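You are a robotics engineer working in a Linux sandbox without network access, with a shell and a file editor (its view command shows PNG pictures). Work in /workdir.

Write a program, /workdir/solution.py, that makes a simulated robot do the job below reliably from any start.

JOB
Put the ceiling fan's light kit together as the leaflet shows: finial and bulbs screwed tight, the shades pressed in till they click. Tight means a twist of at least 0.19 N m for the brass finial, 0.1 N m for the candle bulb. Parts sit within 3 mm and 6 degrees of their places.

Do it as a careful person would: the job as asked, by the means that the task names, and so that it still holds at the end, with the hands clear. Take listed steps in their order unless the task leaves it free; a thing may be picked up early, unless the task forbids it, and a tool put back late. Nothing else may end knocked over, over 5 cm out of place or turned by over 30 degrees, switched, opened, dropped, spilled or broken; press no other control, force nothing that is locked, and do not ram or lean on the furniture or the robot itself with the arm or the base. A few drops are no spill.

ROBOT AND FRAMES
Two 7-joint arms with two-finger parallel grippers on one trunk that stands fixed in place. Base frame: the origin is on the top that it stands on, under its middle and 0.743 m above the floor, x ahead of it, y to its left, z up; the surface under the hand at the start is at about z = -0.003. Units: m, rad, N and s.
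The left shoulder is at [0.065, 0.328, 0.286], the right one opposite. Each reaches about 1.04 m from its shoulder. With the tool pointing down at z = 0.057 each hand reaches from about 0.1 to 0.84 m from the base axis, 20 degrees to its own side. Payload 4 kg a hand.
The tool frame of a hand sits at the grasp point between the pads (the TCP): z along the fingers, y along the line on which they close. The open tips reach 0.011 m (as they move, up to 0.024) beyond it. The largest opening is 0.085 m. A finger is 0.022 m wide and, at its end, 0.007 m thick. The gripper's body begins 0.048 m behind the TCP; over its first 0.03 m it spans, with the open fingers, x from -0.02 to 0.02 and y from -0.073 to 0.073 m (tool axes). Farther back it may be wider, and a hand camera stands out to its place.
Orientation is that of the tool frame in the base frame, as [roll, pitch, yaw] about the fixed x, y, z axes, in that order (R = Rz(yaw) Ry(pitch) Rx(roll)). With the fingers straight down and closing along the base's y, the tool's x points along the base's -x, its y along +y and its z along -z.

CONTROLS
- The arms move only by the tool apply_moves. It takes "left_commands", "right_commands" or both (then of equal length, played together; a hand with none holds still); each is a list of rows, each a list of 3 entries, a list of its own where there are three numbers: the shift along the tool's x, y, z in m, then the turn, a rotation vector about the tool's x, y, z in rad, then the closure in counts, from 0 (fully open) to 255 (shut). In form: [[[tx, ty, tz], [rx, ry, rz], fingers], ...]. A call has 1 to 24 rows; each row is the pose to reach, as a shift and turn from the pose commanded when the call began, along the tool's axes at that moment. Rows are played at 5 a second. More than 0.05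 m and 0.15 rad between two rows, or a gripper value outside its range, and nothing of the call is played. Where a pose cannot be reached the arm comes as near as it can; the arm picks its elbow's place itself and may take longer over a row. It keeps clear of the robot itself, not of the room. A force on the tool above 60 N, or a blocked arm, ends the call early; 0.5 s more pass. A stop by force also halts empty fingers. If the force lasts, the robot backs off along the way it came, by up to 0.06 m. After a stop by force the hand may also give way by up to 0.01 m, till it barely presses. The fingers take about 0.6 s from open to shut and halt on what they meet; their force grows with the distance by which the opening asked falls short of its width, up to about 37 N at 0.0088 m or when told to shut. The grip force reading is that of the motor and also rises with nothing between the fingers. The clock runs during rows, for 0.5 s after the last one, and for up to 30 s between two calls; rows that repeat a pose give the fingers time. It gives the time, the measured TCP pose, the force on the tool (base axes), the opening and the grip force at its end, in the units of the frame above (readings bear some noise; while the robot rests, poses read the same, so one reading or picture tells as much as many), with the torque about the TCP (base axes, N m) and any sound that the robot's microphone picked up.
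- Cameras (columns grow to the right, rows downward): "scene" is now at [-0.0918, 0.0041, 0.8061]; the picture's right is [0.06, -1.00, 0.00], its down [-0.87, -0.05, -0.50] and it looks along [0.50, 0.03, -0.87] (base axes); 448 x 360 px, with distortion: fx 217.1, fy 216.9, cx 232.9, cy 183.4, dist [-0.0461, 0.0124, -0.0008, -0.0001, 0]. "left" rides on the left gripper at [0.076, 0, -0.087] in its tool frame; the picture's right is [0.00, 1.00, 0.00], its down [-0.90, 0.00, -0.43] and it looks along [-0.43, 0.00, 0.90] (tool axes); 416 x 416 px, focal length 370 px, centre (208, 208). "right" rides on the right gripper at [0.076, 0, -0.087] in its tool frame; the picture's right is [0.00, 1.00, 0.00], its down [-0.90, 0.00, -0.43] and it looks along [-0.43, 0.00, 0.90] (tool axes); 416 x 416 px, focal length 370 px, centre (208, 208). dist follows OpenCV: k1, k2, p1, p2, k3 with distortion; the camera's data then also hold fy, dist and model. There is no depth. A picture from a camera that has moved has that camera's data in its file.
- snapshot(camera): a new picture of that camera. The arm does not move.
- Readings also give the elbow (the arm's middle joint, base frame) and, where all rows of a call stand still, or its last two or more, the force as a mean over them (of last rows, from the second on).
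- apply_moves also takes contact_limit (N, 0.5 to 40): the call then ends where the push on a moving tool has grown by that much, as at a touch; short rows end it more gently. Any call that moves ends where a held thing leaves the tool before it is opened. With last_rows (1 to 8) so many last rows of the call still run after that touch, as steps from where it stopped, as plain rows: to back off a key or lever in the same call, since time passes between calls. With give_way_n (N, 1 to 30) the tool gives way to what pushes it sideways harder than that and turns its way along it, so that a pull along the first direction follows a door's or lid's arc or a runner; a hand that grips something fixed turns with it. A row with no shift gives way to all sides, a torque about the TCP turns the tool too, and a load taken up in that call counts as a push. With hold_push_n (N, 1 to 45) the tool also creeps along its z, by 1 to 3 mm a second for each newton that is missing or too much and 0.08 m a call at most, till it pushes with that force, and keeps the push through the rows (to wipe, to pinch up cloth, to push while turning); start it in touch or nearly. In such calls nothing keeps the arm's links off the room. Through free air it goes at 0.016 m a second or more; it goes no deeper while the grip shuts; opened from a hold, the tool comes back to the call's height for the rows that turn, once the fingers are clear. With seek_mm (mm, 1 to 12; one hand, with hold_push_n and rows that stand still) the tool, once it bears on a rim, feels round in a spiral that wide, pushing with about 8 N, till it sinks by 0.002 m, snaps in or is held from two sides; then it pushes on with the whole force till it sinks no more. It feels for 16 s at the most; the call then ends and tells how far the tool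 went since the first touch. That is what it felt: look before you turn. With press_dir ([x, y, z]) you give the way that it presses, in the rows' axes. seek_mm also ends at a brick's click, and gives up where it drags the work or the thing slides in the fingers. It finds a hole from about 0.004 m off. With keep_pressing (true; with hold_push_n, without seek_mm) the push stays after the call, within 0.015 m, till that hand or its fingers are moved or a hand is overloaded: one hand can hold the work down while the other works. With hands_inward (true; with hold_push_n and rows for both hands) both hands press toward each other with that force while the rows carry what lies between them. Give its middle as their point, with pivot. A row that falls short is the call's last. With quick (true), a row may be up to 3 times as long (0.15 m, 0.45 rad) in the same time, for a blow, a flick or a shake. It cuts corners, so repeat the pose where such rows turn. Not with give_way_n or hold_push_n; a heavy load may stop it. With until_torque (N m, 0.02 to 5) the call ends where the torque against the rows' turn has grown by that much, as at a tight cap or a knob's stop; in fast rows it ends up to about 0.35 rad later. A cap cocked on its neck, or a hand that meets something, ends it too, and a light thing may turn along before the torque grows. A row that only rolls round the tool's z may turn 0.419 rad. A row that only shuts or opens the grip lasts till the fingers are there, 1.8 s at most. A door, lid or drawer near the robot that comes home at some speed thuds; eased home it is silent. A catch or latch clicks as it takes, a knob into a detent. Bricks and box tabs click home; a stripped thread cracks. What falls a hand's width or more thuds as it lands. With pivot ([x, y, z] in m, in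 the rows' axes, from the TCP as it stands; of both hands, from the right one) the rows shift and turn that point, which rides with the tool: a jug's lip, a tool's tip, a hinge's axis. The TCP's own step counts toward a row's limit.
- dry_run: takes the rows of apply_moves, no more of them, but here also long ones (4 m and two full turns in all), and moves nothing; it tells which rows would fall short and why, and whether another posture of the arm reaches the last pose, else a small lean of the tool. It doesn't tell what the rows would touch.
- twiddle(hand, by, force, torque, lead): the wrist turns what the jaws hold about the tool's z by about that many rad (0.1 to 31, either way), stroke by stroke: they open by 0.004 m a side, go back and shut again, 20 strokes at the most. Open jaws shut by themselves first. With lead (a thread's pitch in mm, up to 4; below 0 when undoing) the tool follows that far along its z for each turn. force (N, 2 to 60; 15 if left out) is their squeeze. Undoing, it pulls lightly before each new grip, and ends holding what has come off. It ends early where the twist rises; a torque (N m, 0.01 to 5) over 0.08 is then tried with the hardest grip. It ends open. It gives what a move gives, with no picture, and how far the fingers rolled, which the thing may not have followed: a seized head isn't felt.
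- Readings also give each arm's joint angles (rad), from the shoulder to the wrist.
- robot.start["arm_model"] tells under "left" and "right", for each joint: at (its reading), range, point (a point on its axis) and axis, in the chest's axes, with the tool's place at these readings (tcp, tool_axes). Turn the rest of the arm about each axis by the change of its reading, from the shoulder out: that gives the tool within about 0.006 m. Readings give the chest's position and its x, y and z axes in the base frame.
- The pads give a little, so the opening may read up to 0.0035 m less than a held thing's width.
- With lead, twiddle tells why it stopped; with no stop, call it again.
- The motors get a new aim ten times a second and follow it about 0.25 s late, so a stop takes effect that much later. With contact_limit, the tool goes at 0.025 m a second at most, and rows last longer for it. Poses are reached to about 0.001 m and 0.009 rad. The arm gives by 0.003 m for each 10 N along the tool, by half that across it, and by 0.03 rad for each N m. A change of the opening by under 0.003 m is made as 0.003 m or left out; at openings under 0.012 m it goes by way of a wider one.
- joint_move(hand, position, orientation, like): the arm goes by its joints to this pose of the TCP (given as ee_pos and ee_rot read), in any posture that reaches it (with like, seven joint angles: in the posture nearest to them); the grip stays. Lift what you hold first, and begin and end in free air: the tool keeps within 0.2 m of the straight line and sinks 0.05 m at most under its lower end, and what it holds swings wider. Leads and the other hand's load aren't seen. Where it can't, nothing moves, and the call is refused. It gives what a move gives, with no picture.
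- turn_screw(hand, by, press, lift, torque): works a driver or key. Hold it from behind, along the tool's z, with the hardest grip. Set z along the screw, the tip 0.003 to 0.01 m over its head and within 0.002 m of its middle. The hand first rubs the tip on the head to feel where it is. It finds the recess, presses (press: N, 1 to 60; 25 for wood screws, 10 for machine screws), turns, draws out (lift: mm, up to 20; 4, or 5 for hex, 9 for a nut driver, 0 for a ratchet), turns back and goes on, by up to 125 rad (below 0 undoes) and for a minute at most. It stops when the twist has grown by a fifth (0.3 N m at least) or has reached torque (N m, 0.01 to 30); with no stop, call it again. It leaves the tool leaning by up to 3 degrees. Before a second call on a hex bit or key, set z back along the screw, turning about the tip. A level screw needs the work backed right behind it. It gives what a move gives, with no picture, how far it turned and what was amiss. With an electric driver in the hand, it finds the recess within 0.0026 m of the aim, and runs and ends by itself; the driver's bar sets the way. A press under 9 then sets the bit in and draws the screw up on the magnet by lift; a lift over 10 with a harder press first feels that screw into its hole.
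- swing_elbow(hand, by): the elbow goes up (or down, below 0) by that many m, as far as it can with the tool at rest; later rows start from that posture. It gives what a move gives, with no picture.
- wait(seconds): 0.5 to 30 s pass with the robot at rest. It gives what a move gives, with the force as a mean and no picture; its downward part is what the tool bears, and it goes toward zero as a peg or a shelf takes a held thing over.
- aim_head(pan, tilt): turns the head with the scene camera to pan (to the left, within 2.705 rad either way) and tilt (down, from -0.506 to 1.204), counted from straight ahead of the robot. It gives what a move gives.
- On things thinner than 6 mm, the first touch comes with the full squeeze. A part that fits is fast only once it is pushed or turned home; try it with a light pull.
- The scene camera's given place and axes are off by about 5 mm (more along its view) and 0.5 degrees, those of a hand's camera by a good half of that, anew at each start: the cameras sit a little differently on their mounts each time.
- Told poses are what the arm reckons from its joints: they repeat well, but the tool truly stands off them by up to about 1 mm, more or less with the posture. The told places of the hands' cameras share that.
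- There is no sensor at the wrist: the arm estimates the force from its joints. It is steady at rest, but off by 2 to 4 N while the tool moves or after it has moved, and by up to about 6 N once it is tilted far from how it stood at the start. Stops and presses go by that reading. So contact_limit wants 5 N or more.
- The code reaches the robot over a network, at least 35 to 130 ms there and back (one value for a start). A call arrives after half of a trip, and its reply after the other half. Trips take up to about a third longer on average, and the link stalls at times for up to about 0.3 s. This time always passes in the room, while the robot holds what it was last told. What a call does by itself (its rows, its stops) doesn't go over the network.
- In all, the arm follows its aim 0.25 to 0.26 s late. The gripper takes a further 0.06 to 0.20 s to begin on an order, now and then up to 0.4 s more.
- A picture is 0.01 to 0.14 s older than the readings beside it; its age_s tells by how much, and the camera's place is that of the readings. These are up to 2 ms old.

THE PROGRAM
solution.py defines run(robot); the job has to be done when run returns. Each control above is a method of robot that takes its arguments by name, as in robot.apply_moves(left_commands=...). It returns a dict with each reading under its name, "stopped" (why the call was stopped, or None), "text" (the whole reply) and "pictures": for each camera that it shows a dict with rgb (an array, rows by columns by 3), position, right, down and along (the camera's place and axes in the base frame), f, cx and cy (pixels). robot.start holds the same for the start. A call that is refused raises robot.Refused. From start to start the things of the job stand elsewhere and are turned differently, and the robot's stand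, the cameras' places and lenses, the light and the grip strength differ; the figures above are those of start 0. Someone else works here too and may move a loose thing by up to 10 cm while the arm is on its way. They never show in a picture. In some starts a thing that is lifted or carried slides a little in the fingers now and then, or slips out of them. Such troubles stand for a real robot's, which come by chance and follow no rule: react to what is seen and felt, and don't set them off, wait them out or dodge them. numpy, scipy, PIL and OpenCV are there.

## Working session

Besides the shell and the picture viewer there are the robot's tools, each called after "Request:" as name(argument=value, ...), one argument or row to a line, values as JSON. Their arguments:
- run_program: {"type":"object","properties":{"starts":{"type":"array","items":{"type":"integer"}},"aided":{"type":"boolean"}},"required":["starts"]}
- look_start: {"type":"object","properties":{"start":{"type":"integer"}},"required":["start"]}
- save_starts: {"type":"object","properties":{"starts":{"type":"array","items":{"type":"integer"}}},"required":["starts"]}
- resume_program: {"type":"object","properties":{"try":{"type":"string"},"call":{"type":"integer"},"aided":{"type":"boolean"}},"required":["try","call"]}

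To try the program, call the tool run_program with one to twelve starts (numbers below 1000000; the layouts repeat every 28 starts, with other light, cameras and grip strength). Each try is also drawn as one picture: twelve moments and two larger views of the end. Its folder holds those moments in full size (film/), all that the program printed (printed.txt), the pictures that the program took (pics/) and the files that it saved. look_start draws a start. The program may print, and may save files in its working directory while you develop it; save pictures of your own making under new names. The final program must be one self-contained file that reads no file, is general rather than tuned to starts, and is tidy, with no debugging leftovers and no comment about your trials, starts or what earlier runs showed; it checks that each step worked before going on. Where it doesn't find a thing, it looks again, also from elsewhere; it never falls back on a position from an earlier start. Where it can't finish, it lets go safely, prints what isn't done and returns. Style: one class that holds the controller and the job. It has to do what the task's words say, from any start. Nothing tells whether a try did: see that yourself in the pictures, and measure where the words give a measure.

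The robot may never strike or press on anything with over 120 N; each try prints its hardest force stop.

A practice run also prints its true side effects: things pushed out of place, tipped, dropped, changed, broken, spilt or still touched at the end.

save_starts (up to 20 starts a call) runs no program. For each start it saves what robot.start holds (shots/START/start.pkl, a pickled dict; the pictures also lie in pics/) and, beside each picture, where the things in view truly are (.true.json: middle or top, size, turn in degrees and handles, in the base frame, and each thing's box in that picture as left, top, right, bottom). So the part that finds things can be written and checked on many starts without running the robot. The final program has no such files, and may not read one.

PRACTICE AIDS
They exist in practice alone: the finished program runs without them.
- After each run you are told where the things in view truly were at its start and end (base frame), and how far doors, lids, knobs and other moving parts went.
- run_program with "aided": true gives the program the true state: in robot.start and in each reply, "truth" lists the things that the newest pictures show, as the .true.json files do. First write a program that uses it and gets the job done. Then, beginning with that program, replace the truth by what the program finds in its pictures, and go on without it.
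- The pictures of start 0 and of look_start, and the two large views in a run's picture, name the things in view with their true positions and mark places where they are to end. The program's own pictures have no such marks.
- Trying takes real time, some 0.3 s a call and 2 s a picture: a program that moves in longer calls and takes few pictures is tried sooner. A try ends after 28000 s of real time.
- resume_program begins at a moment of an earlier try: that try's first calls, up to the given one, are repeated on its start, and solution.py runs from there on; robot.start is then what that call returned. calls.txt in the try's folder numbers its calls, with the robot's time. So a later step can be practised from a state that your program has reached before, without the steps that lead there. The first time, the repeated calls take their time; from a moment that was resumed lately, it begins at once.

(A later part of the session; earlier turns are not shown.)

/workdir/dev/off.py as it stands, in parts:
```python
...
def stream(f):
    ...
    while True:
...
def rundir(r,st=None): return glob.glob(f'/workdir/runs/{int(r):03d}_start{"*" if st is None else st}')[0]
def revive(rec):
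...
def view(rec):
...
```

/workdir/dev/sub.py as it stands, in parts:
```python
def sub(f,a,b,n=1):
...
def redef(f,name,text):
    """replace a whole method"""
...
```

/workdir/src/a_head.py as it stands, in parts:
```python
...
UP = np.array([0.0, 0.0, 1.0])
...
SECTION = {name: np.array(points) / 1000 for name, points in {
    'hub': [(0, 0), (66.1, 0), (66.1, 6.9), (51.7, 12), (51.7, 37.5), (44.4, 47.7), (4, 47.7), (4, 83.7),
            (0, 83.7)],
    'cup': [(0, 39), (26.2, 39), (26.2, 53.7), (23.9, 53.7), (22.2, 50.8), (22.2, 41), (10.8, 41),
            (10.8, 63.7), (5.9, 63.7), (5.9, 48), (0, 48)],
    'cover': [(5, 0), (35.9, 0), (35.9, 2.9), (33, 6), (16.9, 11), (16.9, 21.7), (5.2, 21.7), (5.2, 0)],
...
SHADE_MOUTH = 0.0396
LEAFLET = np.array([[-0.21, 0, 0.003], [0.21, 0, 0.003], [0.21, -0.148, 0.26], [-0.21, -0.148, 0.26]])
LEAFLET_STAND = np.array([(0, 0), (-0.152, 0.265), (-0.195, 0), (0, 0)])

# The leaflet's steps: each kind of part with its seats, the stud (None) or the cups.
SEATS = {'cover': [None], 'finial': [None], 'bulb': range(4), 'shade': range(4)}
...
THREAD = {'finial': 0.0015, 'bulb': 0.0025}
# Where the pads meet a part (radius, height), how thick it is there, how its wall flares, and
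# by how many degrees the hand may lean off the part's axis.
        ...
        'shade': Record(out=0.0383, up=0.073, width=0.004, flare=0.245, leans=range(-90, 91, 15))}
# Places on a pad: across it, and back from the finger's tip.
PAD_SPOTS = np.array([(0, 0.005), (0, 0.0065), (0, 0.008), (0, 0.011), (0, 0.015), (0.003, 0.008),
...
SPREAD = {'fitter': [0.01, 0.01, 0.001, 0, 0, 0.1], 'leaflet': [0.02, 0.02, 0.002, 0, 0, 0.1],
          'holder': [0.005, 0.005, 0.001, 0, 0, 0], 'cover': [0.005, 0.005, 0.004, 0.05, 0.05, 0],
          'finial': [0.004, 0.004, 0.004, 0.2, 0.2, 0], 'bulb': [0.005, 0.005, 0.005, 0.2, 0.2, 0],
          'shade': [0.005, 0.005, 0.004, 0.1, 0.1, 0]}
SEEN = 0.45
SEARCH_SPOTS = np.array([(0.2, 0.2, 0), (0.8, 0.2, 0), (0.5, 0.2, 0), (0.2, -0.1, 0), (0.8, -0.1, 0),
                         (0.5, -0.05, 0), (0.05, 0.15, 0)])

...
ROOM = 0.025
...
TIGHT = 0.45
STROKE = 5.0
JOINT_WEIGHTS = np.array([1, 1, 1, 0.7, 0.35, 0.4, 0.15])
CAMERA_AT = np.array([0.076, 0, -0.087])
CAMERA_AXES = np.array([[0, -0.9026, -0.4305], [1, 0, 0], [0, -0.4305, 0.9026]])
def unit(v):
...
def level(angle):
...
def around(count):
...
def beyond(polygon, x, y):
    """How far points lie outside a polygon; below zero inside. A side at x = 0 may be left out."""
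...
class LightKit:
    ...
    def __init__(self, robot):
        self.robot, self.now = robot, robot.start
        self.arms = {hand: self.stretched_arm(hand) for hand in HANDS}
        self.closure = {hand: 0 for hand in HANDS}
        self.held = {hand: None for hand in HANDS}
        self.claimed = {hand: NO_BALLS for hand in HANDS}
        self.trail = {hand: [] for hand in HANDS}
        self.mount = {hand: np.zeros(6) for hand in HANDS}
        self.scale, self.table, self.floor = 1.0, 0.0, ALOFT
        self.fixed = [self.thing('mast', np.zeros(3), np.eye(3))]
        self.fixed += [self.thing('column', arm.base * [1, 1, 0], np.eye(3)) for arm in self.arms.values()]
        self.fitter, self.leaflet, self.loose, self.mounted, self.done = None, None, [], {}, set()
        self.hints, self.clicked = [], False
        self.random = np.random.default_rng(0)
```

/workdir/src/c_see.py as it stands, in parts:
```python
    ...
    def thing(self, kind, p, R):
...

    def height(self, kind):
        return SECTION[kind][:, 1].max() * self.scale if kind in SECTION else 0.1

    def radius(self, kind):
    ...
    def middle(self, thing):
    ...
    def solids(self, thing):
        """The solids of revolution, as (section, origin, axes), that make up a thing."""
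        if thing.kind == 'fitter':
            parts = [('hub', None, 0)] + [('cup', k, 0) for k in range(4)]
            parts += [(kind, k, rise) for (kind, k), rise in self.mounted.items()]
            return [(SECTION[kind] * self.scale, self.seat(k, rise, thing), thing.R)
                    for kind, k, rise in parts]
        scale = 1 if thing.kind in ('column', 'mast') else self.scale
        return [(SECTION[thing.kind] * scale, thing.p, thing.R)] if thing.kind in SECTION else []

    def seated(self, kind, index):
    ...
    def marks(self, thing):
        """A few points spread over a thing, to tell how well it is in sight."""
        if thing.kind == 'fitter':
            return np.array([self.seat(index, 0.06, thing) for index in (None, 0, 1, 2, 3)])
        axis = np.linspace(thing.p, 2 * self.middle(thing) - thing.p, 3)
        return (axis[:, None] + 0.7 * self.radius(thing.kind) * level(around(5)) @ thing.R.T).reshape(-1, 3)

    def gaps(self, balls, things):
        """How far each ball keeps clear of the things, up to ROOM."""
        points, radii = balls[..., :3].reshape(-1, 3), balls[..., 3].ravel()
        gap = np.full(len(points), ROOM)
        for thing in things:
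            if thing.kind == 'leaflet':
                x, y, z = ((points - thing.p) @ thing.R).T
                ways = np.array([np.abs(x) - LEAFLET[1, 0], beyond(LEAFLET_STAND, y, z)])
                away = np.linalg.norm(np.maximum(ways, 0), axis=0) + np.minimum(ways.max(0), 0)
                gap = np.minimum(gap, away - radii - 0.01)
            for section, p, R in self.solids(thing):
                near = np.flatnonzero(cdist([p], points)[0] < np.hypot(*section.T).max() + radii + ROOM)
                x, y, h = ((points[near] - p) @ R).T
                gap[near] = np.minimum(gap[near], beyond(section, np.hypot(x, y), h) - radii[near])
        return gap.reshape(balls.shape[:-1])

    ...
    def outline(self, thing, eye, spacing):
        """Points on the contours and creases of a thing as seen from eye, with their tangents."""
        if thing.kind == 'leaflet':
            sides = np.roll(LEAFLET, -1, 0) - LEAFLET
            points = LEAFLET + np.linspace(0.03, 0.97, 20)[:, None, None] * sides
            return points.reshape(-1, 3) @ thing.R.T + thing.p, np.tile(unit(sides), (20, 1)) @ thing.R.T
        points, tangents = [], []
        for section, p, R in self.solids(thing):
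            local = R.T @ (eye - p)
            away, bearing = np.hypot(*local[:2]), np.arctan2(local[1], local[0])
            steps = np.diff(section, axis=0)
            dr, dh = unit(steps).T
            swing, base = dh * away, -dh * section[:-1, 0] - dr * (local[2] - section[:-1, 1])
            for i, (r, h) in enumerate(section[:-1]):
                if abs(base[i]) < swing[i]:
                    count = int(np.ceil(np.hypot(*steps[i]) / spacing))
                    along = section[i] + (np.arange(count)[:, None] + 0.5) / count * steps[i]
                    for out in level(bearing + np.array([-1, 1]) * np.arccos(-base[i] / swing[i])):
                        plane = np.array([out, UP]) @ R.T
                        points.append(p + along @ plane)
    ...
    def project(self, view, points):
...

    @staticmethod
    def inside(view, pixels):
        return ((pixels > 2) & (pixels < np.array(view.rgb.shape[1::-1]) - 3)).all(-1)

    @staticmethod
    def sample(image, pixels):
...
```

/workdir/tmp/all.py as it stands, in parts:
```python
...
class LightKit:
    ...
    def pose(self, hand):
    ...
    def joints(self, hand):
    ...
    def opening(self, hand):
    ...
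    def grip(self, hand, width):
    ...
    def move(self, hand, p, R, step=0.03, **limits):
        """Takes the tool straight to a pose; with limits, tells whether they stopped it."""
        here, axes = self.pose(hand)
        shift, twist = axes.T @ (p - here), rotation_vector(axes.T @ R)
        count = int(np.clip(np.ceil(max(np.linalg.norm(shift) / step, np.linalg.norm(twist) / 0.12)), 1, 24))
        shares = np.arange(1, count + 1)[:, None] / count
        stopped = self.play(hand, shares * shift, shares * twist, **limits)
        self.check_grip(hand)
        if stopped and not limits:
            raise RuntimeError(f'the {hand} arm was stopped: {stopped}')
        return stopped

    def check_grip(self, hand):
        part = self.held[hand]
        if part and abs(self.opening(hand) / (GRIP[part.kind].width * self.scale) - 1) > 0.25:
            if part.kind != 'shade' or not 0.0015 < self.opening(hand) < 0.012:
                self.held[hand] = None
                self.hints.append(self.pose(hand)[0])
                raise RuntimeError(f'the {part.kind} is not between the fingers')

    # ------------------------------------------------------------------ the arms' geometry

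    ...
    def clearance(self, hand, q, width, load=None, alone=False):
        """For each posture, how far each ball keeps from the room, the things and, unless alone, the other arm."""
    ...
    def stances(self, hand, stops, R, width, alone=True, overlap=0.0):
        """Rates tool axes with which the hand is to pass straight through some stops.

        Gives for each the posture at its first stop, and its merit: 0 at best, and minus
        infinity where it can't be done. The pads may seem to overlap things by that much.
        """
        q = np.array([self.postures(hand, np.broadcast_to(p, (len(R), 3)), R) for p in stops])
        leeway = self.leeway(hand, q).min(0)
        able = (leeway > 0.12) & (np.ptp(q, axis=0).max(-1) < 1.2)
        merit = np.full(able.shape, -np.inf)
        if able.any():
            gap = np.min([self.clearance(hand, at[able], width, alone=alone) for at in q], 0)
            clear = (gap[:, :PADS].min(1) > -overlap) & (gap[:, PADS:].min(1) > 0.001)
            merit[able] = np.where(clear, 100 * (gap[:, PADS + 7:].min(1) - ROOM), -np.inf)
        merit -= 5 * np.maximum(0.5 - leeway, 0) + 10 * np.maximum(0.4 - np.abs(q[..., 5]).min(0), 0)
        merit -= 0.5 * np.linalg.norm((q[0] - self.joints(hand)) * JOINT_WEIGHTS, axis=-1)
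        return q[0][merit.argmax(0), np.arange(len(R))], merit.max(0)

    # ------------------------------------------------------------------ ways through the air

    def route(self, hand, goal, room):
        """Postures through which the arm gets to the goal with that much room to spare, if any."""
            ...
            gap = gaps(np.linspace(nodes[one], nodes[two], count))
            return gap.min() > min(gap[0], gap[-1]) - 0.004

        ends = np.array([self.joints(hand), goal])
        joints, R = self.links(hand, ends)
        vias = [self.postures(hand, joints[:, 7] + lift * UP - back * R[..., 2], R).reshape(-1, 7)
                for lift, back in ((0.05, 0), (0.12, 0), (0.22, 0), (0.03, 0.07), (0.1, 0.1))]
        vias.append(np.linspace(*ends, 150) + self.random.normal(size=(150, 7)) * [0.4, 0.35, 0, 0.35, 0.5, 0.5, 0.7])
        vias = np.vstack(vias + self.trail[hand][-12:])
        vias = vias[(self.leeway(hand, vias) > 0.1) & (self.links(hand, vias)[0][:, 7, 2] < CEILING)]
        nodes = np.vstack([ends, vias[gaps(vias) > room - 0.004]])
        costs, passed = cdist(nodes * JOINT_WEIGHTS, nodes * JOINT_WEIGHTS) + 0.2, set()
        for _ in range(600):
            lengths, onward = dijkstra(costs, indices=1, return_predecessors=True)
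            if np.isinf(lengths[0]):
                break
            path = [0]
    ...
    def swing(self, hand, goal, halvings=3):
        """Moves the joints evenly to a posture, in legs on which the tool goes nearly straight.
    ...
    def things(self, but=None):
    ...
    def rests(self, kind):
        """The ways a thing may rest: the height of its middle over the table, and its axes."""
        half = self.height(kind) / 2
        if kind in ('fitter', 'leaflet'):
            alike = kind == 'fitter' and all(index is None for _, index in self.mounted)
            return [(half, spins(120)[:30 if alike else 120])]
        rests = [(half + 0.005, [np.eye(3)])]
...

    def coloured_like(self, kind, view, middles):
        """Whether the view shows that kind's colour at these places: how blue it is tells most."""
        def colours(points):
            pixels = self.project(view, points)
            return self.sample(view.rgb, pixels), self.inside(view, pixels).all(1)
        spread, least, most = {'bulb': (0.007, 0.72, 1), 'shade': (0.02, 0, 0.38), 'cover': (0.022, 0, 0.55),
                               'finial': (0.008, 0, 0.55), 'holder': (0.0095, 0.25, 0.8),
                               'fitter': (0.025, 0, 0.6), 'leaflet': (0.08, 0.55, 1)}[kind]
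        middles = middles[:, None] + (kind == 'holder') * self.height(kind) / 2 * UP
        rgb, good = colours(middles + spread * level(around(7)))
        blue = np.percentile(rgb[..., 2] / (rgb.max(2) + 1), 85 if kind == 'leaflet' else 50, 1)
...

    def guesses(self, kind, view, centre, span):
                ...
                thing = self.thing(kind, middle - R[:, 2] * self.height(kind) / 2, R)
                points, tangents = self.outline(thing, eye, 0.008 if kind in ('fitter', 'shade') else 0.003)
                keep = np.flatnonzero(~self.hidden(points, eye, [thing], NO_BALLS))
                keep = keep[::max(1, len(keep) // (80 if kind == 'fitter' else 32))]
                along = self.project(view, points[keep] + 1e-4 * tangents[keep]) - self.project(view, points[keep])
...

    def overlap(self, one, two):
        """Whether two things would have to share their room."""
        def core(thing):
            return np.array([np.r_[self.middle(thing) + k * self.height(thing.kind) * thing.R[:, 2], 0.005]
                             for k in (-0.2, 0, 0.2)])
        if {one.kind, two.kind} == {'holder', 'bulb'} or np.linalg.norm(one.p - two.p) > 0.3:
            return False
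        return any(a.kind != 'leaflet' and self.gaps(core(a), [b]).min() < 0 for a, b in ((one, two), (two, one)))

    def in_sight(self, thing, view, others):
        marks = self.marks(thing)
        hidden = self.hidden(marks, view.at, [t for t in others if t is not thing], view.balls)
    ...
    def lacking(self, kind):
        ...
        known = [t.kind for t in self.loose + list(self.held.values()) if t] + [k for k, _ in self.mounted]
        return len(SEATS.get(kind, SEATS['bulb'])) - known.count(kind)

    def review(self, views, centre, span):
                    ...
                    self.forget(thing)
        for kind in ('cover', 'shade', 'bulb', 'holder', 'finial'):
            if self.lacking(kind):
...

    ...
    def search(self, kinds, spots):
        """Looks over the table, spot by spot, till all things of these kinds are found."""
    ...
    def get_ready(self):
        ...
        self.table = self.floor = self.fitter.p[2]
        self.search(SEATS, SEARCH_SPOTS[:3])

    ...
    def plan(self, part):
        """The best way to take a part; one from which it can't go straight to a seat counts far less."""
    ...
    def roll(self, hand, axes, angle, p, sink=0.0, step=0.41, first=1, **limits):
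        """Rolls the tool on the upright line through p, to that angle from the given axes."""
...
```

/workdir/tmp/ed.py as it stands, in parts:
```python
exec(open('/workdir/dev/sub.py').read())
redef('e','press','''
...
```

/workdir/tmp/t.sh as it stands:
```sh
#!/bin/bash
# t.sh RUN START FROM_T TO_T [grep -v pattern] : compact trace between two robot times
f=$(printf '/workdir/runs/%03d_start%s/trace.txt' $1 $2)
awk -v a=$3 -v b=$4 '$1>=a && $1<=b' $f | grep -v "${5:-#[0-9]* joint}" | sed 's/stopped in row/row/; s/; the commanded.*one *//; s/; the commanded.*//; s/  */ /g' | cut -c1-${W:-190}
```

View /workdir/tmp/v.png

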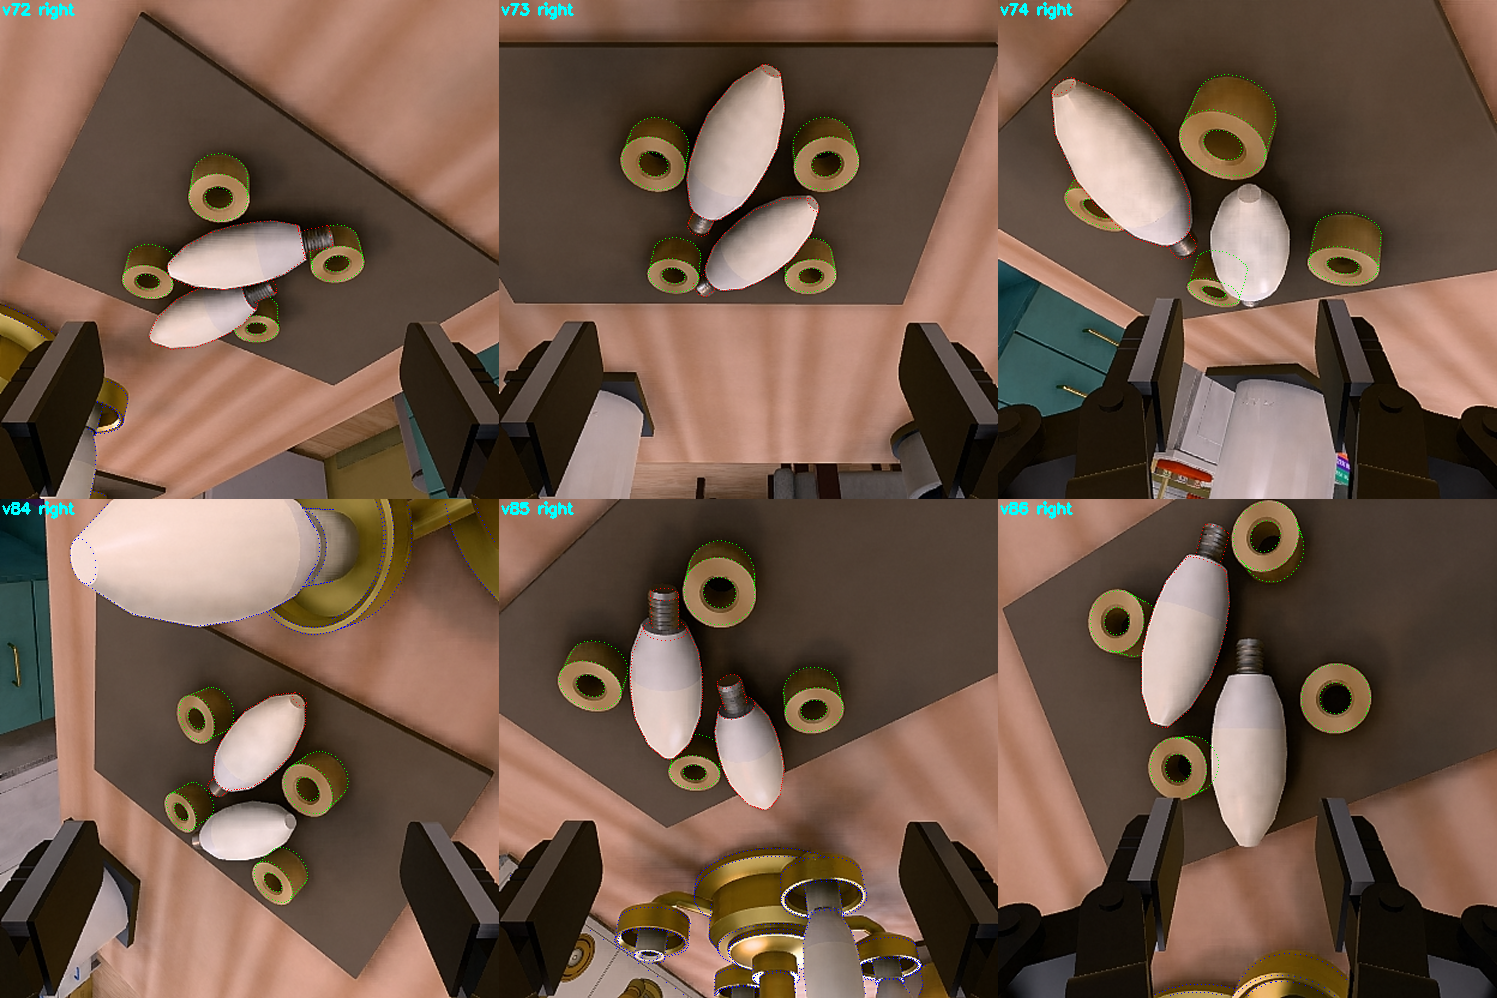

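```bash
cd /workdir && W=170 tmp/t.sh 40 4 855 990 "refit\|found no" | head -50; echo; W=170 tmp/t.sh 40 8 0 2000 | grep -B6 "no clear" | grep -v "refit\|found no" | head -30;  W=170 tmp/t.sh 40 12 1400 1560 | grep "plan\|shade" | tail -12
```

```text
 855.1 71 #319 apply l [0.4251, 0.1518, 0.1387] F[1.3, -1.5, -0.6] M-0.52 w0.0851 rows2 
 855.1 71 snap left v69 [0.532 0.195 0.157] [-0.77 -0.56 -0.3 ]
 866.1 71 #321 joint l [0.353, 0.1832, 0.1092] dq 0.00 q[-0.48 1.19 -0. 2.07 2.11 -1.44 1.08] 
 866.1 71 snap left v70 [0.296 0.272 0.158] [ 0.29 -0.91 -0.3 ]
 866.1 72 gauge <bulb [0.3605 0.0738 0.0871] [-0.01 -0. 1. ] 0.70 err[-0.5 -0.8 -1.1]> 1 [v69 v70] -> True
 866.1 72 STEP at call 322 scale 0.949 table -0.0017
 866.1 72 >fetch bulb
 866.1 72 plan <bulb [0.0738 0.2376 0.013 ] [-0.73 -0.68 0.07] 0.71 err[-0.8 0.4 -0. ]> -> plan(2.9 left direct=True z=[ 0.72 0.56 -0.4 ] lean=20)
 870.6 73 #323 joint l [0.7116, 0.1501, 0.3587] dq 0.01 q[-0.09 0.51 -0.01 1.68 1.54 -0.82 0.89] 
 874.8 73 #324 joint l [0.662, 0.2968, 0.1121] dq 0.01 q[ 0.15 0.66 -0.02 1.75 0.69 0.36 1.56] 
 877.3 73 #325 joint l [0.4326, 0.2816, 0.0533] dq 0.04 q[ 0.25 0.74 -0.05 1.78 0.27 0.96 1.88] 
 879.8 73 #326 joint l [0.2182, 0.1943, 0.1458] dq 0.03 q[ 0.39 0.82 -0.03 1.81 -0.18 1.54 2.24] 
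 881.5 73 #327 joint l [0.1596, 0.2064, 0.0807] dq 0.04 q[ 0.41 0.92 -0.04 2. -0.21 1.26 2.28] 
 881.5 73 snap left v71 [0.197 0.145 0.172] [-0.57 0.41 -0.71]
 881.5 89 !fetch RuntimeError('there is no clear way for the left arm')
 881.5 89 >take_stock
 881.5 89 >withdraw
 881.5 89 >let_go left 0.0850
 899.4 89 #329 apply l [0.2113, 0.1978, 0.1108] F[-1.3, -1.8, -2.2] M-0.34 w0.0851 rows5 
 899.4 89 off [0.4 1. 0.4]
 902.7 89 #330 joint l [0.3263, 0.4914, 0.4515] dq 0.03 q[-0.52 -0.1 0.03 1.5 0. 1.6 2. ] 
 905.8 89 #331 joint l [0.3855, 0.1234, 0.3737] dq 0.00 q[ 0.05 -0.09 0. 1.97 -0.76 1.1 1.52] 
 905.8 89 snap left v72 [0.386 0.123 0.49 ] [ 0.08 -0.25 -0.96]
 912.2 89 #333 joint l [0.3485, -0.1295, 0.3562] dq 0.02 q[ 1.28 0.52 0.02 1.11 0.46 1.52 -0.35] 
 912.2 89 snap left v73 [ 0.353 -0.204 0.445] [ 0.15 0.47 -0.87]
 915.7 90 #335 joint l [0.4802, 0.2477, 0.4144] dq 0.02 q[ 0.38 0.21 0.03 1.31 0.22 1.55 -0.35] 
 918.8 90 #336 joint l [0.3257, 0.4917, 0.4512] dq 0.09 q[-0.46 -0.1 0.08 1.5 0.01 1.6 -0.36] 
 918.8 90 STEP at call 336 scale 0.949 table -0.0017
 918.8 90 >fetch bulb
 918.8 90 plan <bulb [0.0738 0.2376 0.013 ] [-0.73 -0.68 0.07] 0.71 err[-0.8 0.4 -0. ]> -> plan(3.3 left direct=True z=[ 0.72 0.56 -0.4 ] lean=20)
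 925.7 90 #337 joint l [0.1646, 0.2381, 0.081] dq 0.05 q[ 0.36 0.91 0.05 2.04 -0.2 1.24 -2.37] 
 925.7 90 snap left v74 [0.22 0.285 0.172] [-0.66 -0.21 -0.72]
 939.0 99 #339 joint l [0.1783, 0.2925, 0.1228] dq 0.01 q[ 0.49 0.83 0.03 2.04 0.06 1.36 -1.19] 
 949.9 99 #340 joint l [0.0994, 0.1493, 0.0807] dq 0.03 q[ 1.2 0.96 -0.03 1.84 -0.06 1.4 2.31] 
 949.9 99 snap left v75 [0.072 0.082 0.172] [ 0. 0.7 -0.71]
 949.9 101 plan <bulb [0.0735 0.2377 0.0142] [-0.75 -0.65 0.06] 0.74 err[-0.5 0.3 -1.2]> -> plan(8.8 left direct=True z=[ 0.48 0.45 -0.75] lean=45)
 953.5 101 #342 apply l [0.0995, 0.1494, 0.0807] F[-1.5, -1.9, -0.8] M-0.27 w0.04 rows2 
 953.5 116 !fetch RuntimeError('there is no clear way for the left arm')
 953.5 116 >take_stock
 953.5 116 >withdraw
 953.5 116 >let_go left 0.0400
 969.9 116 #343 apply l [0.0995, 0.1494, 0.0807] F[-1.4, -2.0, -0.8] M-0.26 w0.04 rows2 
 971.4 116 #344 apply l [0.122, 0.1027, 0.1108] F[-1.6, -0.1, -0.9] M-0.28 w0.04 rows4 
 974.4 116 #345 joint l [0.3612, 0.2153, 0.2615] dq 0.03 q[ 0.3 0.42 -0.04 1.58 -0.02 1.6 2.14] 
 977.3 116 #346 joint l [0.3256, 0.4921, 0.4517] dq 0.03 q[-0.52 -0.1 0.03 1.5 0. 1.6 2. ] 
 980.5 117 #347 joint r [0.3851, -0.103, 0.3735] dq 0.02 q[ 0.1 -0.08 -0.02 1.97 -0.76 1.05 1.46] 
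 981.9 117 #348 apply r [0.3861, -0.1031, 0.3735] F[-2.8, 0.6, -2.5] M-0.43 w0.0851 rows2 
 981.9 117 snap right v76 [ 0.387 -0.102 0.489] [ 0.08 0.25 -0.96]
 988.0 117 #350 joint r [0.3477, 0.15, 0.3575] dq 0.01 q[ 1.29 0.57 0.01 1.02 0.46 1.56 -0.35] 
 988.0 117 snap right v77 [0.353 0.224 0.446] [ 0.15 -0.47 -0.87]

 938.5 81 found <bulb [0.0518 0.2438 0.0129] [-0.49 -0.87 -0.06] 0.72 err[ 0.2 1.2 -0.9]>
 938.5 81 found <holder [0.2834 0.1964 0.0082] [0. 0. 1.] 0.74>
 945.5 81 plan <bulb [0.0518 0.2438 0.0129] [-0.49 -0.87 -0.06] 0.72 err[ 0.2 1.2 -0.9]> -> plan(5.9 left direct=True z=[ 0.49 0.43 -0.76] lean=55)
 958.4 81 #373 apply l [0.1249, 0.1868, 0.0816] F[-0.3, -2.6, 1.1] M-0.48 w0.0849 rows2 
 958.4 81 snap left v79 [0.142 0.117 0.174] [-0.41 0.56 -0.72]
 958.4 98 !fetch RuntimeError('there is no clear way for the left arm')
--
 988.9 98 snap left v81 [0.665 0.279 0.378] [-0.41 -0.56 -0.72]
 992.2 99 STEP at call 381 scale 0.999 table -0.0048
 992.2 99 >fetch bulb
 992.2 99 plan <bulb [0.0518 0.2438 0.0129] [-0.49 -0.87 -0.06] 0.72 err[ 0.2 1.2 -0.9]> -> plan(5.9 left direct=True z=[ 0.49 0.43 -0.76] lean=55)
 999.0 99 snap left v82 [0.176 0.151 0.174] [-0.56 0.41 -0.72]
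 999.0 118 !fetch RuntimeError('there is no clear way for the left arm')
1468.5 126 refit <shade [0.873 0.4106 0.0455] [ 0. -0. 1.] 0.72 err[-1. -0.6 -0.5]> [v122 v123] True
1468.5 126 plan <shade [0.873 0.4106 0.0455] [ 0. -0. 1.] 0.72 err[-1. -0.6 -0.5]> -> plan(19.8 left direct=True z=[ 0.33 0.11 -0.94] lean=20)
1476.3 126 refit <shade [0.8726 0.4109 0.0452] [ 0. -0. 1.] 0.67 err[-0.6 -0.9 -0.2]> [v122 v123 v124] True
1482.4 126 fetch shade -> left
1534.7 134 refit <shade [0.4393 0.2115 0.1852] [ 0.03 -0.02 1. ] 0.61 err[ 0.7 -0.5 0.8]> [v126 v127 v128] True
1534.7 134 measure_load left [v126 v127 v128] -> <shade [0.4399 0.211 0.1856] [ 0.03 -0.02 1. ] 0.61 err[0.1 0. 0.4]>
1543.9 134 has_dropped <shade [0.4383 0.2123 0.0803] [ 0. -0. 1.] 0.00 err[ 1.7 -1.3 105.7]> 1 -> True
1543.9 134 gauge <shade [0.4386 0.212 0.0802] [0. 0. 1.] 0.73 err[0.4 1. 0.8]> 1 [v129] -> True
1543.9 134 has_dropped <shade [0.4386 0.212 0.0802] [0. 0. 1.] 0.73 err[0.4 1. 0.8]> 1 -> True
1547.5 135 gauge <shade [0.4378 0.213 0.0801] [-0. 0. 1.] 0.72 err[ 0.2 -0. 0.9]> 1 [v130] -> True
1547.5 135 has_dropped <shade [0.4378 0.213 0.0801] [-0. 0. 1.] 0.72 err[ 0.2 -0. 0.9]> 1 -> True
1547.5 135 >press shade 1
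```

```bash
cd /workdir && cat > tmp/dbg.py <<'E'
exec(open('/workdir/dev/off.py').read())
S=stream(rundir(40,4)+'/views.pkl'); k=revive(S[75])
part=[t for t in k.loose if t.kind=='bulb'][0]
pl=k.plan(part); print(pl.q,k.joints('left'),k.arms['left'].ranges.T)
for q in (k.joints('left'),pl.q):
    g=k.clearance('left',q[None],0.04)[0]; print(g.min(),g.argmin(),len(g))
q=np.linspace(k.joints('left'),pl.q,12); g=k.clearance('left',q,0.04); print(g.min(1),g.argmin(1))
print([(t.kind,t.p) for t in k.things()], k.claimed, k.joints('right'))
t=time.time(); print(k.route('left',pl.q,0.02),time.time()-t)
E
python3 tmp/dbg.py; grep -c "!call" runs/040_start*/trace.txt
```

```text
[ 2.2823  1.0745 -0.      1.9328  0.1869  1.2894  2.9205] [ 1.197  0.955 -0.03   1.838 -0.065  1.4    2.314] [[-3.0543 -2.1991 -3.0543  0.0349 -3.0543 -2.042  -3.0543]
 [ 3.0543  2.1991  3.0543  2.5307  3.0543  2.042   3.0543]]
0.025 0 51
0.025 0 51
[ 0.025   0.0227  0.0096 -0.02   -0.0522 -0.0817 -0.0907 -0.0659 -0.0337 -0.0003  0.025   0.025 ] [ 0 40 40 44 44 44 44 44 44 44  0  0]
[('mast', array([0., 0., 0.])), ('column', array([0.06  , 0.3301, 0.    ])), ('column', array([ 0.06  , -0.3299,  0.    ])), ('bulb', array([0.1036, 0.2652, 0.01  ])), ('holder', array([0.272 , 0.1819, 0.0029])), ('holder', array([0.1984, 0.1157, 0.0028])), ('holder', array([0.2037, 0.1869, 0.0026])), ('holder', array([0.2668, 0.1106, 0.0029])), ('shade', array([0.7096, 0.2084, 0.0044])), ('shade', array([0.8077, 0.0554, 0.0043])), ('shade', array([0.8743, 0.2036, 0.004 ])), ('shade', array([0.7097, 0.2085, 0.0043])), ('fitter', array([ 0.4232,  0.0102, -0.0012])), ('leaflet', array([ 0.3876, -0.1478, -0.001 ]))] {'left': array([], shape=(0, 4), dtype=float64), 'right': array([], shape=(0, 4), dtype=float64)} [-0.621 -0.101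 -0.065  1.503 -0.005  1.597  1.651]
[] 1.3521003723144531
runs/040_start10/trace.txt:2
runs/040_start12/trace.txt:1
runs/040_start13/trace.txt:2
runs/040_start4/trace.txt:2
runs/040_start5/trace.txt:1
runs/040_start6/trace.txt:1
runs/040_start8/trace.txt:1
runs/040_start9/trace.txt:1
```

```bash
cd /workdir && for a in "38 2" "40 6"; do W=170 tmp/t.sh $a 0 3000 | grep -B5 -A1 "not where it was" | head -8; done; W=170 tmp/t.sh 38 7 0 3000 | grep -B16 "not tight" | grep -v off | head -20; grep -h "!call" runs/040_start*/trace.txt | cut -c1-260 | sort -k3 | uniq -f2 | head; grep -h "gauge <bulb" runs/040_start*/trace.txt runs/038_start*/trace.txt | grep "v[0-9]* v" | sed 's/.*\] \(0\.[0-9]*\) err\[\(.*\)\]> .*/\2/' | awk '{printf "%s ",$3}'; echo;  grep -h "gauge <fin" runs/040_start*/trace.txt runs/038_start*/trace.txt | grep "v[0-9]* v" | sed 's/.*\] \(0\.[0-9]*\) err\[\(.*\)\]> .*/\2/' | awk '{printf "%s ",$3}'
```

```text
1445.5 104 #564 apply l [0.5628, 0.0321, 0.2378] F[-0.3, -0.2, -1.2] M0.12 w0.0044 rows1 
1457.4 105 snap right v112 [0.362 0.142 0.314] [ 0.81 -0.26 -0.52]
1478.8 107 snap right v113 [ 0.578 -0.254 0.274] [ 0. 0.96 -0.29]
1478.8 107 snap left v114 [ 0.625 -0.017 0.323] [-0.31 0.37 -0.88]
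1478.8 108 refit <fitter [0.4994 0.1263 0.0483] [0.58 0.82 0. ] 0.69 err[ 0.6 -0.3 -7.3]> [v112 v113 v114] False
1478.8 108 !measure_load RuntimeError('the fitter is not where it was')
1478.8 108 !set_in RuntimeError('the fitter is not where it was')
1478.8 108 >take_stock
1701.0 128 #708 apply l [0.5412, 0.0014, 0.2204] F[5.2, 2.2, 0.1] M0.3 w0.0046 rows1 
1708.7 129 snap right v149 [0.312 0.118 0.24 ] [ 0.91 -0.3 -0.3 ]
1733.0 132 snap right v150 [ 0.452 -0.266 0.26 ] [ 0.3 0.91 -0.3 ]
1733.0 132 snap left v151 [ 0.61 -0.038 0.305] [-0.36 0.32 -0.88]
1733.0 133 refit <fitter [0.4888 0.1065 0.0429] [0.73 0.69 0. ] 0.68 err[ 0.2 0.5 -8.9]> [v149 v150 v151] False
1733.0 133 !measure_load RuntimeError('the fitter is not where it was')
1733.0 133 !set_in RuntimeError('the fitter is not where it was')
1733.0 133 >take_stock
 745.5 63 #287 apply l [0.4665, 0.1904, 0.1079] F[-0.1, 2.2, -0.4] M0.08 w0.0464 rows14 
 748.8 63 #288 apply l [0.468, 0.1916, 0.1079] F[0.9, 1.0, -1.7] M-0.05 w0.0319 rows24 row 12 (left hand): the torque grew by the amount asked
 749.9 63 #289 apply l [0.468, 0.1916, 0.1078] F[1.5, 0.9, -1.9] M-0.05 w0.0452 rows2 
 751.5 63 #290 apply l [0.4669, 0.1905, 0.1061] F[-0.7, 1.3, -0.9] M0.03 w0.0452 rows4 
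 753.4 63 #291 apply l [0.4667, 0.1918, 0.1061] F[0.2, 0.7, 0.4] M-0.17 w0.0319 rows24 row 5 (left hand): the torque grew by the amount asked
 753.4 63 >let_go left 0.0456
 754.6 63 #292 apply l [0.4679, 0.1919, 0.1064] F[0.5, 1.6, -0.4] M-0.06 w0.0464 rows2 
 756.1 63 #293 apply l [0.4673, 0.1927, 0.1665] F[-0.2, 0.2, -1.4] M-0.14 w0.0464 rows4 
 756.1 63 >let_go right 0.0654
 757.5 63 #294 apply r [0.5832, 0.0331, 0.0495] F[1.2, -1.5, -1.1] M0.04 w0.0652 rows2 
 759.0 63 #295 apply r [0.6009, 0.0082, 0.1016] F[-0.2, -1.3, -1.4] M0.04 w0.0652 rows5 
 774.9 63 #298 apply r [0.4945, 0.1014, 0.154] F[-1.3, -1.3, -1.1] M-0.06 w0.0851 rows2 
 774.9 63 snap right v60 [ 0.53 -0.008 0.156] [-0.3 0.91 -0.3 ]
 781.6 64 snap right v61 [0.265 0.127 0.157] [ 0.91 0.3 -0.3 ]
 781.6 64 refit <fitter [0.5231 0.1152 0.0416] [0.81 0.59 0. ] 0.59 err[ 0.9 -0.2 -7.6]> [v60 v61] True
 781.6 64 gauge <bulb [0.4664 0.1927 0.0885] [-0.02 0.03 1. ] 0.58 err[ 0.6 -0.7 -2.5]> 1 [v60 v61] -> True
 781.6 64 !screw RuntimeError('the bulb is not tight')
 251.4    41  !call Refused('it found no way there; nothing moved')
-0.3 -0.4 -0.3 -1. -0.3 0.6 -0.2 0.4 -0.6 -0.9 -0.5 -0.5 -1.8 -1.1 0.5 0.1 -0.3 -0.6 -1.4 -1.1 -1. -0.7 -0.1 0.1 0.1 0.2 -0.2 -0.1 -0.7 -1.3 -1.8 -2. -2. -2.4 -2.2 -0.9 -0.8 -1. -0.3 -0.9 -2.5 -1.3 -1.4 -1.3 0.1 
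0.5 0.9 0.3 0.3 1.1 -0.1 1.9 1.5 0.2 1.1 0. 
```

```bash
cd /workdir && cat > tmp/moved.py <<'E'
exec(open('/workdir/dev/off.py').read())
for d in sorted(sum([glob.glob('/workdir/runs/%03d_start*'%int(r)) for r in sys.argv[1:]],[])):
    S=stream(d+'/views.pkl'); last={}; out=[]
    for r in S:
        T={}
        for t in r['truth'] or []:
            T.setdefault(t['name'],[]).append(t)
        for name,ts in T.items():
            if name.split()[-1] in('bulb','shade') and len(ts)!=4: continue
            for i,t in enumerate(ts):
                c=np.array(t['centre']); key=name.split()[-1]+str(i) if 'board' not in name and 'flap' not in name else name
                if key in last and last[key][2]<0.052+0.1*('leaf' in key) and np.abs(c-last[key]).max()>0.012 and abs(c[2]-last[key][2])<0.01:
                    out.append('v%d t=%.0f %s%s'%(r['n'],r['state'][1]['t'],key,np.round((c-last[key])*1e3).astype(int)))
                last[key]=c
    print(d[14:],*out)
E
python3 tmp/moved.py 28 38 40 | sed 's/  */ /g'; grep -h "refit <fitter" runs/040_start*/trace.txt | sed 's/.*\] \(0\.[0-9]*\) err.*/\1/' | sort | uniq -c | head -12 | awk '{printf "%s:%s ",$2,$1}'
```

```text
028_start0 v19 t=222 finial0[-12 33 -4] v86 t=1122 bulb0[224 72 -6]
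028_start3 v72 t=959 bulb2[ 113 -235 0] v108 t=1430 shade1[ 6 -22 5]
028_start7 v96 t=1209 shade1[ 69 -37 0]
038_start0 v19 t=197 finial0[-12 33 -4] v123 t=1494 bulb0[226 68 -6] v162 t=1891 shade2[-12 61 0]
038_start1 v17 t=160 bulb3[-285 174 -7]
038_start2 v19 t=185 finial0[-24 47 -5] v19 t=185 bulb2[-50 44 0] v20 t=198 shade1[ 6 -77 0]
038_start7
040_start10
040_start12
040_start13
040_start4 v19 t=174 bulb1[-13 1 0]
040_start5 v78 t=1001 bulb2[ 585 -281 -3]
040_start6 v15 t=141 cover0[-61 0 0] v31 t=273 finial0[ -41 -345 -1]
040_start8 v19 t=174 bulb2[-120 18 -6]
040_start9 v26 t=247 finial0[ -10 -322 -6] v83 t=1040 bulb2[ 126 -187 -1]
0.50:2 0.51:1 0.53:5 0.54:1 0.55:6 0.56:1 0.57:5 0.58:4 0.59:5 0.60:15 0.61:10 0.62:13 
```

```bash
cd /workdir
cat > tmp/ed1.py <<'E'
exec(open('/workdir/dev/sub.py').read())
# ---- head
s=open('/workdir/src/a_head.py').read()
a=s.index('# Where the pads meet a part'); b=s.index('# Places on a pad')
s=s[:a]+'''# Ways to grip a part: where the pads meet it (radius, heights), how thick it is there, how its
# wall flares, how much wider the fingers come, and by how many degrees the hand leans off its axis.
LEANS = (0, 20, 35, 45, 55, 65, 75, 90, 105, 120, 135, 150)
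GRIPS = {'cover': [Record(out=0, ups=[0.0175], width=0.0338, flare=0, slack=0.009, leans=(0, 15, 30, 45))],
         'finial': [Record(out=0, ups=[0.014], width=0.0258, flare=0, slack=0.006, leans=LEANS)],
         'bulb': [Record(out=0, ups=[0.048, 0.04, 0.056], width=0.032, flare=0, slack=0.005, leans=LEANS)],
         'shade': [Record(out=0.0383, ups=[0.073], width=0.004, flare=0.245, slack=0.016, leans=range(-60, 61, 15)),
                   Record(out=0, ups=[0.052], width=0.073, flare=0, slack=0.008, leans=LEANS[4:])]}
'''+s[b:]
open('/workdir/src/a_head.py','w').write(s)
sub('a','''LEAFLET = np.array([[-0.21, 0, 0.003], [0.21, 0, 0.003], [0.21, -0.148, 0.26], [-0.21, -0.148, 0.26]])
LEAFLET_STAND = np.array([(0, 0), (-0.152, 0.265), (-0.195, 0), (0, 0)])
''','''HOLDERS = np.array([(x, y, 0.0057) for x in (-0.0365, 0.0365) for y in (-0.0605, 0.015)])
# The leaflet on its stand and the bulbs' board: the corners of the face, and the section across x.
FACE = {'leaflet': np.array([(-0.21, 0, 0.003), (0.21, 0, 0.003), (0.21, -0.148, 0.26), (-0.21, -0.148, 0.26)]),
        'board': np.array([(-1, -1, 1), (1, -1, 1), (1, 1, 1), (-1, 1, 1)]) * (0.08, 0.125, 0.006)}
PRISM = {'leaflet': np.array([(0.01, 0), (-0.148, 0.275), (-0.16, 0.275), (-0.205, 0), (0.01, 0)]),
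         'board': np.array([(-1, -1), (1, -1), (1, 1), (-1, 1), (-1, -1)]) * (0.125, 0.006)}
''')
sub('a',"'holder': [0.005, 0.005, 0.001, 0, 0, 0],","'board': [0.01, 0.01, 0.001, 0, 0, 0.05],")
sub('a',"(0.5, -0.05, 0), (0.05, 0.15, 0)])","(0.5, -0.05, 0), (0, 0.16, 0), (0, -0.16, 0)])")
sub('a',"self.hints, self.clicked = [], False","self.hints, self.clicked, self.settled, self.tries = [], False, False, 0")
sub('a','STROKE = 5.0\n','STROKE = 5.0\nROLL = 0.015\n')
sub('a','JOINT_WEIGHTS =','TUCKED = np.array([0, -0.75, 0, 2.2, 0, 1.35, 0])\nJOINT_WEIGHTS =')
# ---- arm
redef('b','check_grip','''
    def check_grip(self, hand):
        part = self.held[hand]
        width = part.grip.width * self.scale if part else 0
        if part and not max(width - 0.007, 0.0015) < self.opening(hand) < width + 0.007:
            self.held[hand] = None
            self.hints.append(self.pose(hand)[0])
            raise RuntimeError(f'the {part.kind} is not between the fingers')
''')
sub('b','''        merit -= 0.5 * np.linalg.norm((q[0] - self.joints(hand)) * JOINT_WEIGHTS, axis=-1)
''','''        merit -= 0.5 * np.linalg.norm((q[0] - self.joints(hand)) * JOINT_WEIGHTS, axis=-1)
        behind_mast = -np.sign(self.arms[hand].base[1]) * self.arms[hand].axes[0, 2] * q[0, ..., 0] > 1.75
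        merit -= 20 * behind_mast
''')
sub('b','''        vias = np.vstack(vias + self.trail''','''        vias.append(ends * [1, 0, 0, 0, 0, 0, 1] + TUCKED * self.arms[hand].axes.sum(1))
        vias = np.vstack(vias + self.trail''')
redef('b','travel','''
    def travel(self, hand, goals, merits=(0.0,)):
        """Goes to the best of the postures to which there is a way, and tells which that is."""
        for room in np.linspace(ROOM, ROOM / 2, 6) if np.isfinite(merits).any() else []:
            choice = int(np.argmax(merits))
            way = self.route(hand, goals[choice], room)
            self.trail[hand] += way
            if way and all(self.swing(hand, posture) for posture in way):
                return choice
            merits = merits - 8 * np.exp(-4 * np.sum(((goals - goals[choice]) * JOINT_WEIGHTS) ** 2, 1))
        raise RuntimeError(f'there is no clear way for the {hand} arm')
''')
# ---- shapes
sub('c','''        scale = 1 if thing.kind in ('column', 'mast') else self.scale
        return [(SECTION[thing.kind] * scale, thing.p, thing.R)] if thing.kind in SECTION else []
''','''        if thing.kind == 'board':
            return [(SECTION['holder'] * self.scale, thing.p + thing.R @ at * self.scale, thing.R) for at in HOLDERS]
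        return [(SECTION[thing.kind] * self.scale_of(thing), thing.p, thing.R)] if thing.kind in SECTION else []
''')
sub('c','''    def height(self, kind):
        return SECTION[kind][:, 1].max() * self.scale if kind in SECTION else 0.1
''','''    def scale_of(self, thing):
        return 1 if thing.kind in ('column', 'mast', 'leaflet') else self.scale

    def height(self, kind):
        return SECTION[kind][:, 1].max() * self.scale if kind in SECTION else 0.012 if kind == 'board' else 0.1
''')
redef('c','as_held','''
    @staticmethod
    def as_held(part, p, R, grip):
        return Record(kind=part.kind, p=R.T @ (part.p - p), R=R.T @ part.R, grip=grip)
''')
sub('c','''        axis = np.linspace(thing.p, 2''','''        if thing.kind == 'board':
            return thing.p + (HOLDERS * self.scale + 0.02 * UP) @ thing.R.T
        axis = np.linspace(thing.p, 2''')
sub('c','''            if thing.kind == 'leaflet':
                x, y, z = ((points - thing.p) @ thing.R).T
                ways = np.array([np.abs(x) - LEAFLET[1, 0], beyond(LEAFLET_STAND, y, z)])
                away = np.linalg.norm(np.maximum(ways, 0), axis=0) + np.minimum(ways.max(0), 0)
                gap = np.minimum(gap, away - radii - 0.01)
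''','''            if thing.kind in FACE:
                local = (points - thing.p) @ thing.R / self.scale_of(thing)
                near = np.flatnonzero(local[:, 2] < PRISM[thing.kind][:, 1].max() + radii + ROOM)
                x, y, z = local[near].T
                ways = np.array([np.abs(x) - FACE[thing.kind][1, 0], beyond(PRISM[thing.kind], y, z)])
                away = np.linalg.norm(np.maximum(ways, 0), axis=0) + np.minimum(ways.max(0), 0)
                gap[near] = np.minimum(gap[near], away - radii[near] - 0.008 * (thing.kind == 'leaflet'))
''')
sub('a',"[(0.01, 0), (-0.148, 0.275), (-0.16, 0.275), (-0.205, 0), (0.01, 0)]","[(0, 0), (-0.152, 0.265), (-0.195, 0), (0, 0)]")
sub('c',"- 0.008 * (thing.kind == 'leaflet')","- 0.01 * (thing.kind == 'leaflet')")
sub('c','''        if thing.kind == 'leaflet':
            sides = np.roll(LEAFLET, -1, 0) - LEAFLET
            points = LEAFLET + np.linspace(0.03, 0.97, 20)[:, None, None] * sides
            return points.reshape(-1, 3) @ thing.R.T + thing.p, np.tile(unit(sides), (20, 1)) @ thing.R.T
        points, tangents = [], []
''','''        points, tangents = [], []
        if thing.kind in FACE:
            corners = thing.p + self.scale_of(thing) * FACE[thing.kind] @ thing.R.T
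            sides = np.roll(corners, -1, 0) - corners
            points, tangents = [corners + share * sides for share in np.linspace(0.03, 0.97, 20)], [unit(sides)] * 20
''')
# ---- finding
sub('d',"        if kind in ('fitter', 'leaflet'):\n            alike","        if kind not in SECTION:\n            alike")
redef('d','coloured_like','''
    def coloured_like(self, kind, view, middles):
        """Whether the view shows that kind's colour round these places: how blue and how light it is."""
        spread, blues, lights = COLOUR[kind]
        pixels = self.project(view, middles[:, None] + spread * level(around(7)))
        rgb = self.sample(view.rgb, pixels)
        blue = np.percentile(rgb[..., 2] / (rgb.max(2) + 1), 85 if kind == 'leaflet' else 50, 1)
        light = np.percentile(rgb.max(2), 25 if kind == 'board' else 50, 1)
        return self.inside(view, pixels).all(1) & (blue == np.clip(blue, *blues)) & (light == np.clip(light, *lights))
''')
sub('a','SEEN = 0.45\n','''# How far from a thing's middle its colour is taken, and the ranges of its share of blue and its lightness.
COLOUR = {'fitter': (0.025, (0, 0.6), (35, 255)), 'leaflet': (0.08, (0.55, 1), (35, 255)),
          'board': (0.06, (0, 1), (0, 140)), 'cover': (0.022, (0, 0.55), (35, 255)),
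          'finial': (0.008, (0, 0.55), (35, 255)), 'bulb': (0.007, (0.72, 1), (130, 255)),
          'shade': (0.02, (0, 0.38), (35, 255))}
SEEN = 0.45
''')
sub('d',"0.008 if kind in ('fitter', 'shade') else 0.003)","0.008 if kind in ('fitter', 'board', 'shade') else 0.003)")
sub('d',"(80 if kind == 'fitter' else 32)","(80 if kind in ('fitter', 'board') else 32)")
redef('d','overlap','''
    def overlap(self, one, two):
        """Whether two things would have to share their room."""
        def core(thing):
            return np.reshape([np.r_[p + share * section[:, 1].max() * R[:, 2], 0.003]
                               for section, p, R in self.solids(thing) for share in (0.4, 0.55, 0.7)], (-1, 4))
        if one.kind == two.kind and np.linalg.norm(self.middle(one) - self.middle(two)) < 0.025:
            return True
        return any((self.gaps(core(a), [b]) < 0).any() for a, b in ((one, two), (two, one))
                   if a.kind != 'fitter' and (a.kind, b.kind) != ('board', 'bulb'))
''')
sub('d',"return len(SEATS.get(kind, SEATS['bulb'])) - known.count(kind)","return len(SEATS.get(kind, [None])) - known.count(kind)")
sub('d',"('cover', 'shade', 'bulb', 'holder', 'finial')","('board', 'cover', 'shade', 'bulb', 'finial')")
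sub('d',"self.search(SEATS, SEARCH_SPOTS[:3])","self.search(['board', *SEATS], SEARCH_SPOTS[:3])")
E
python3 tmp/ed1.py; sed -i 's/    @staticmethod\n    @staticmethod/X/' src/c_see.py; grep -n "staticmethod" -A1 src/c_see.py | head
```

```text
47:    @staticmethod
48-    def as_held(part, p, R, grip):
--
162:    @staticmethod
163-    def inside(view, pixels):
--
166:    @staticmethod
167-    def sample(image, pixels):
```

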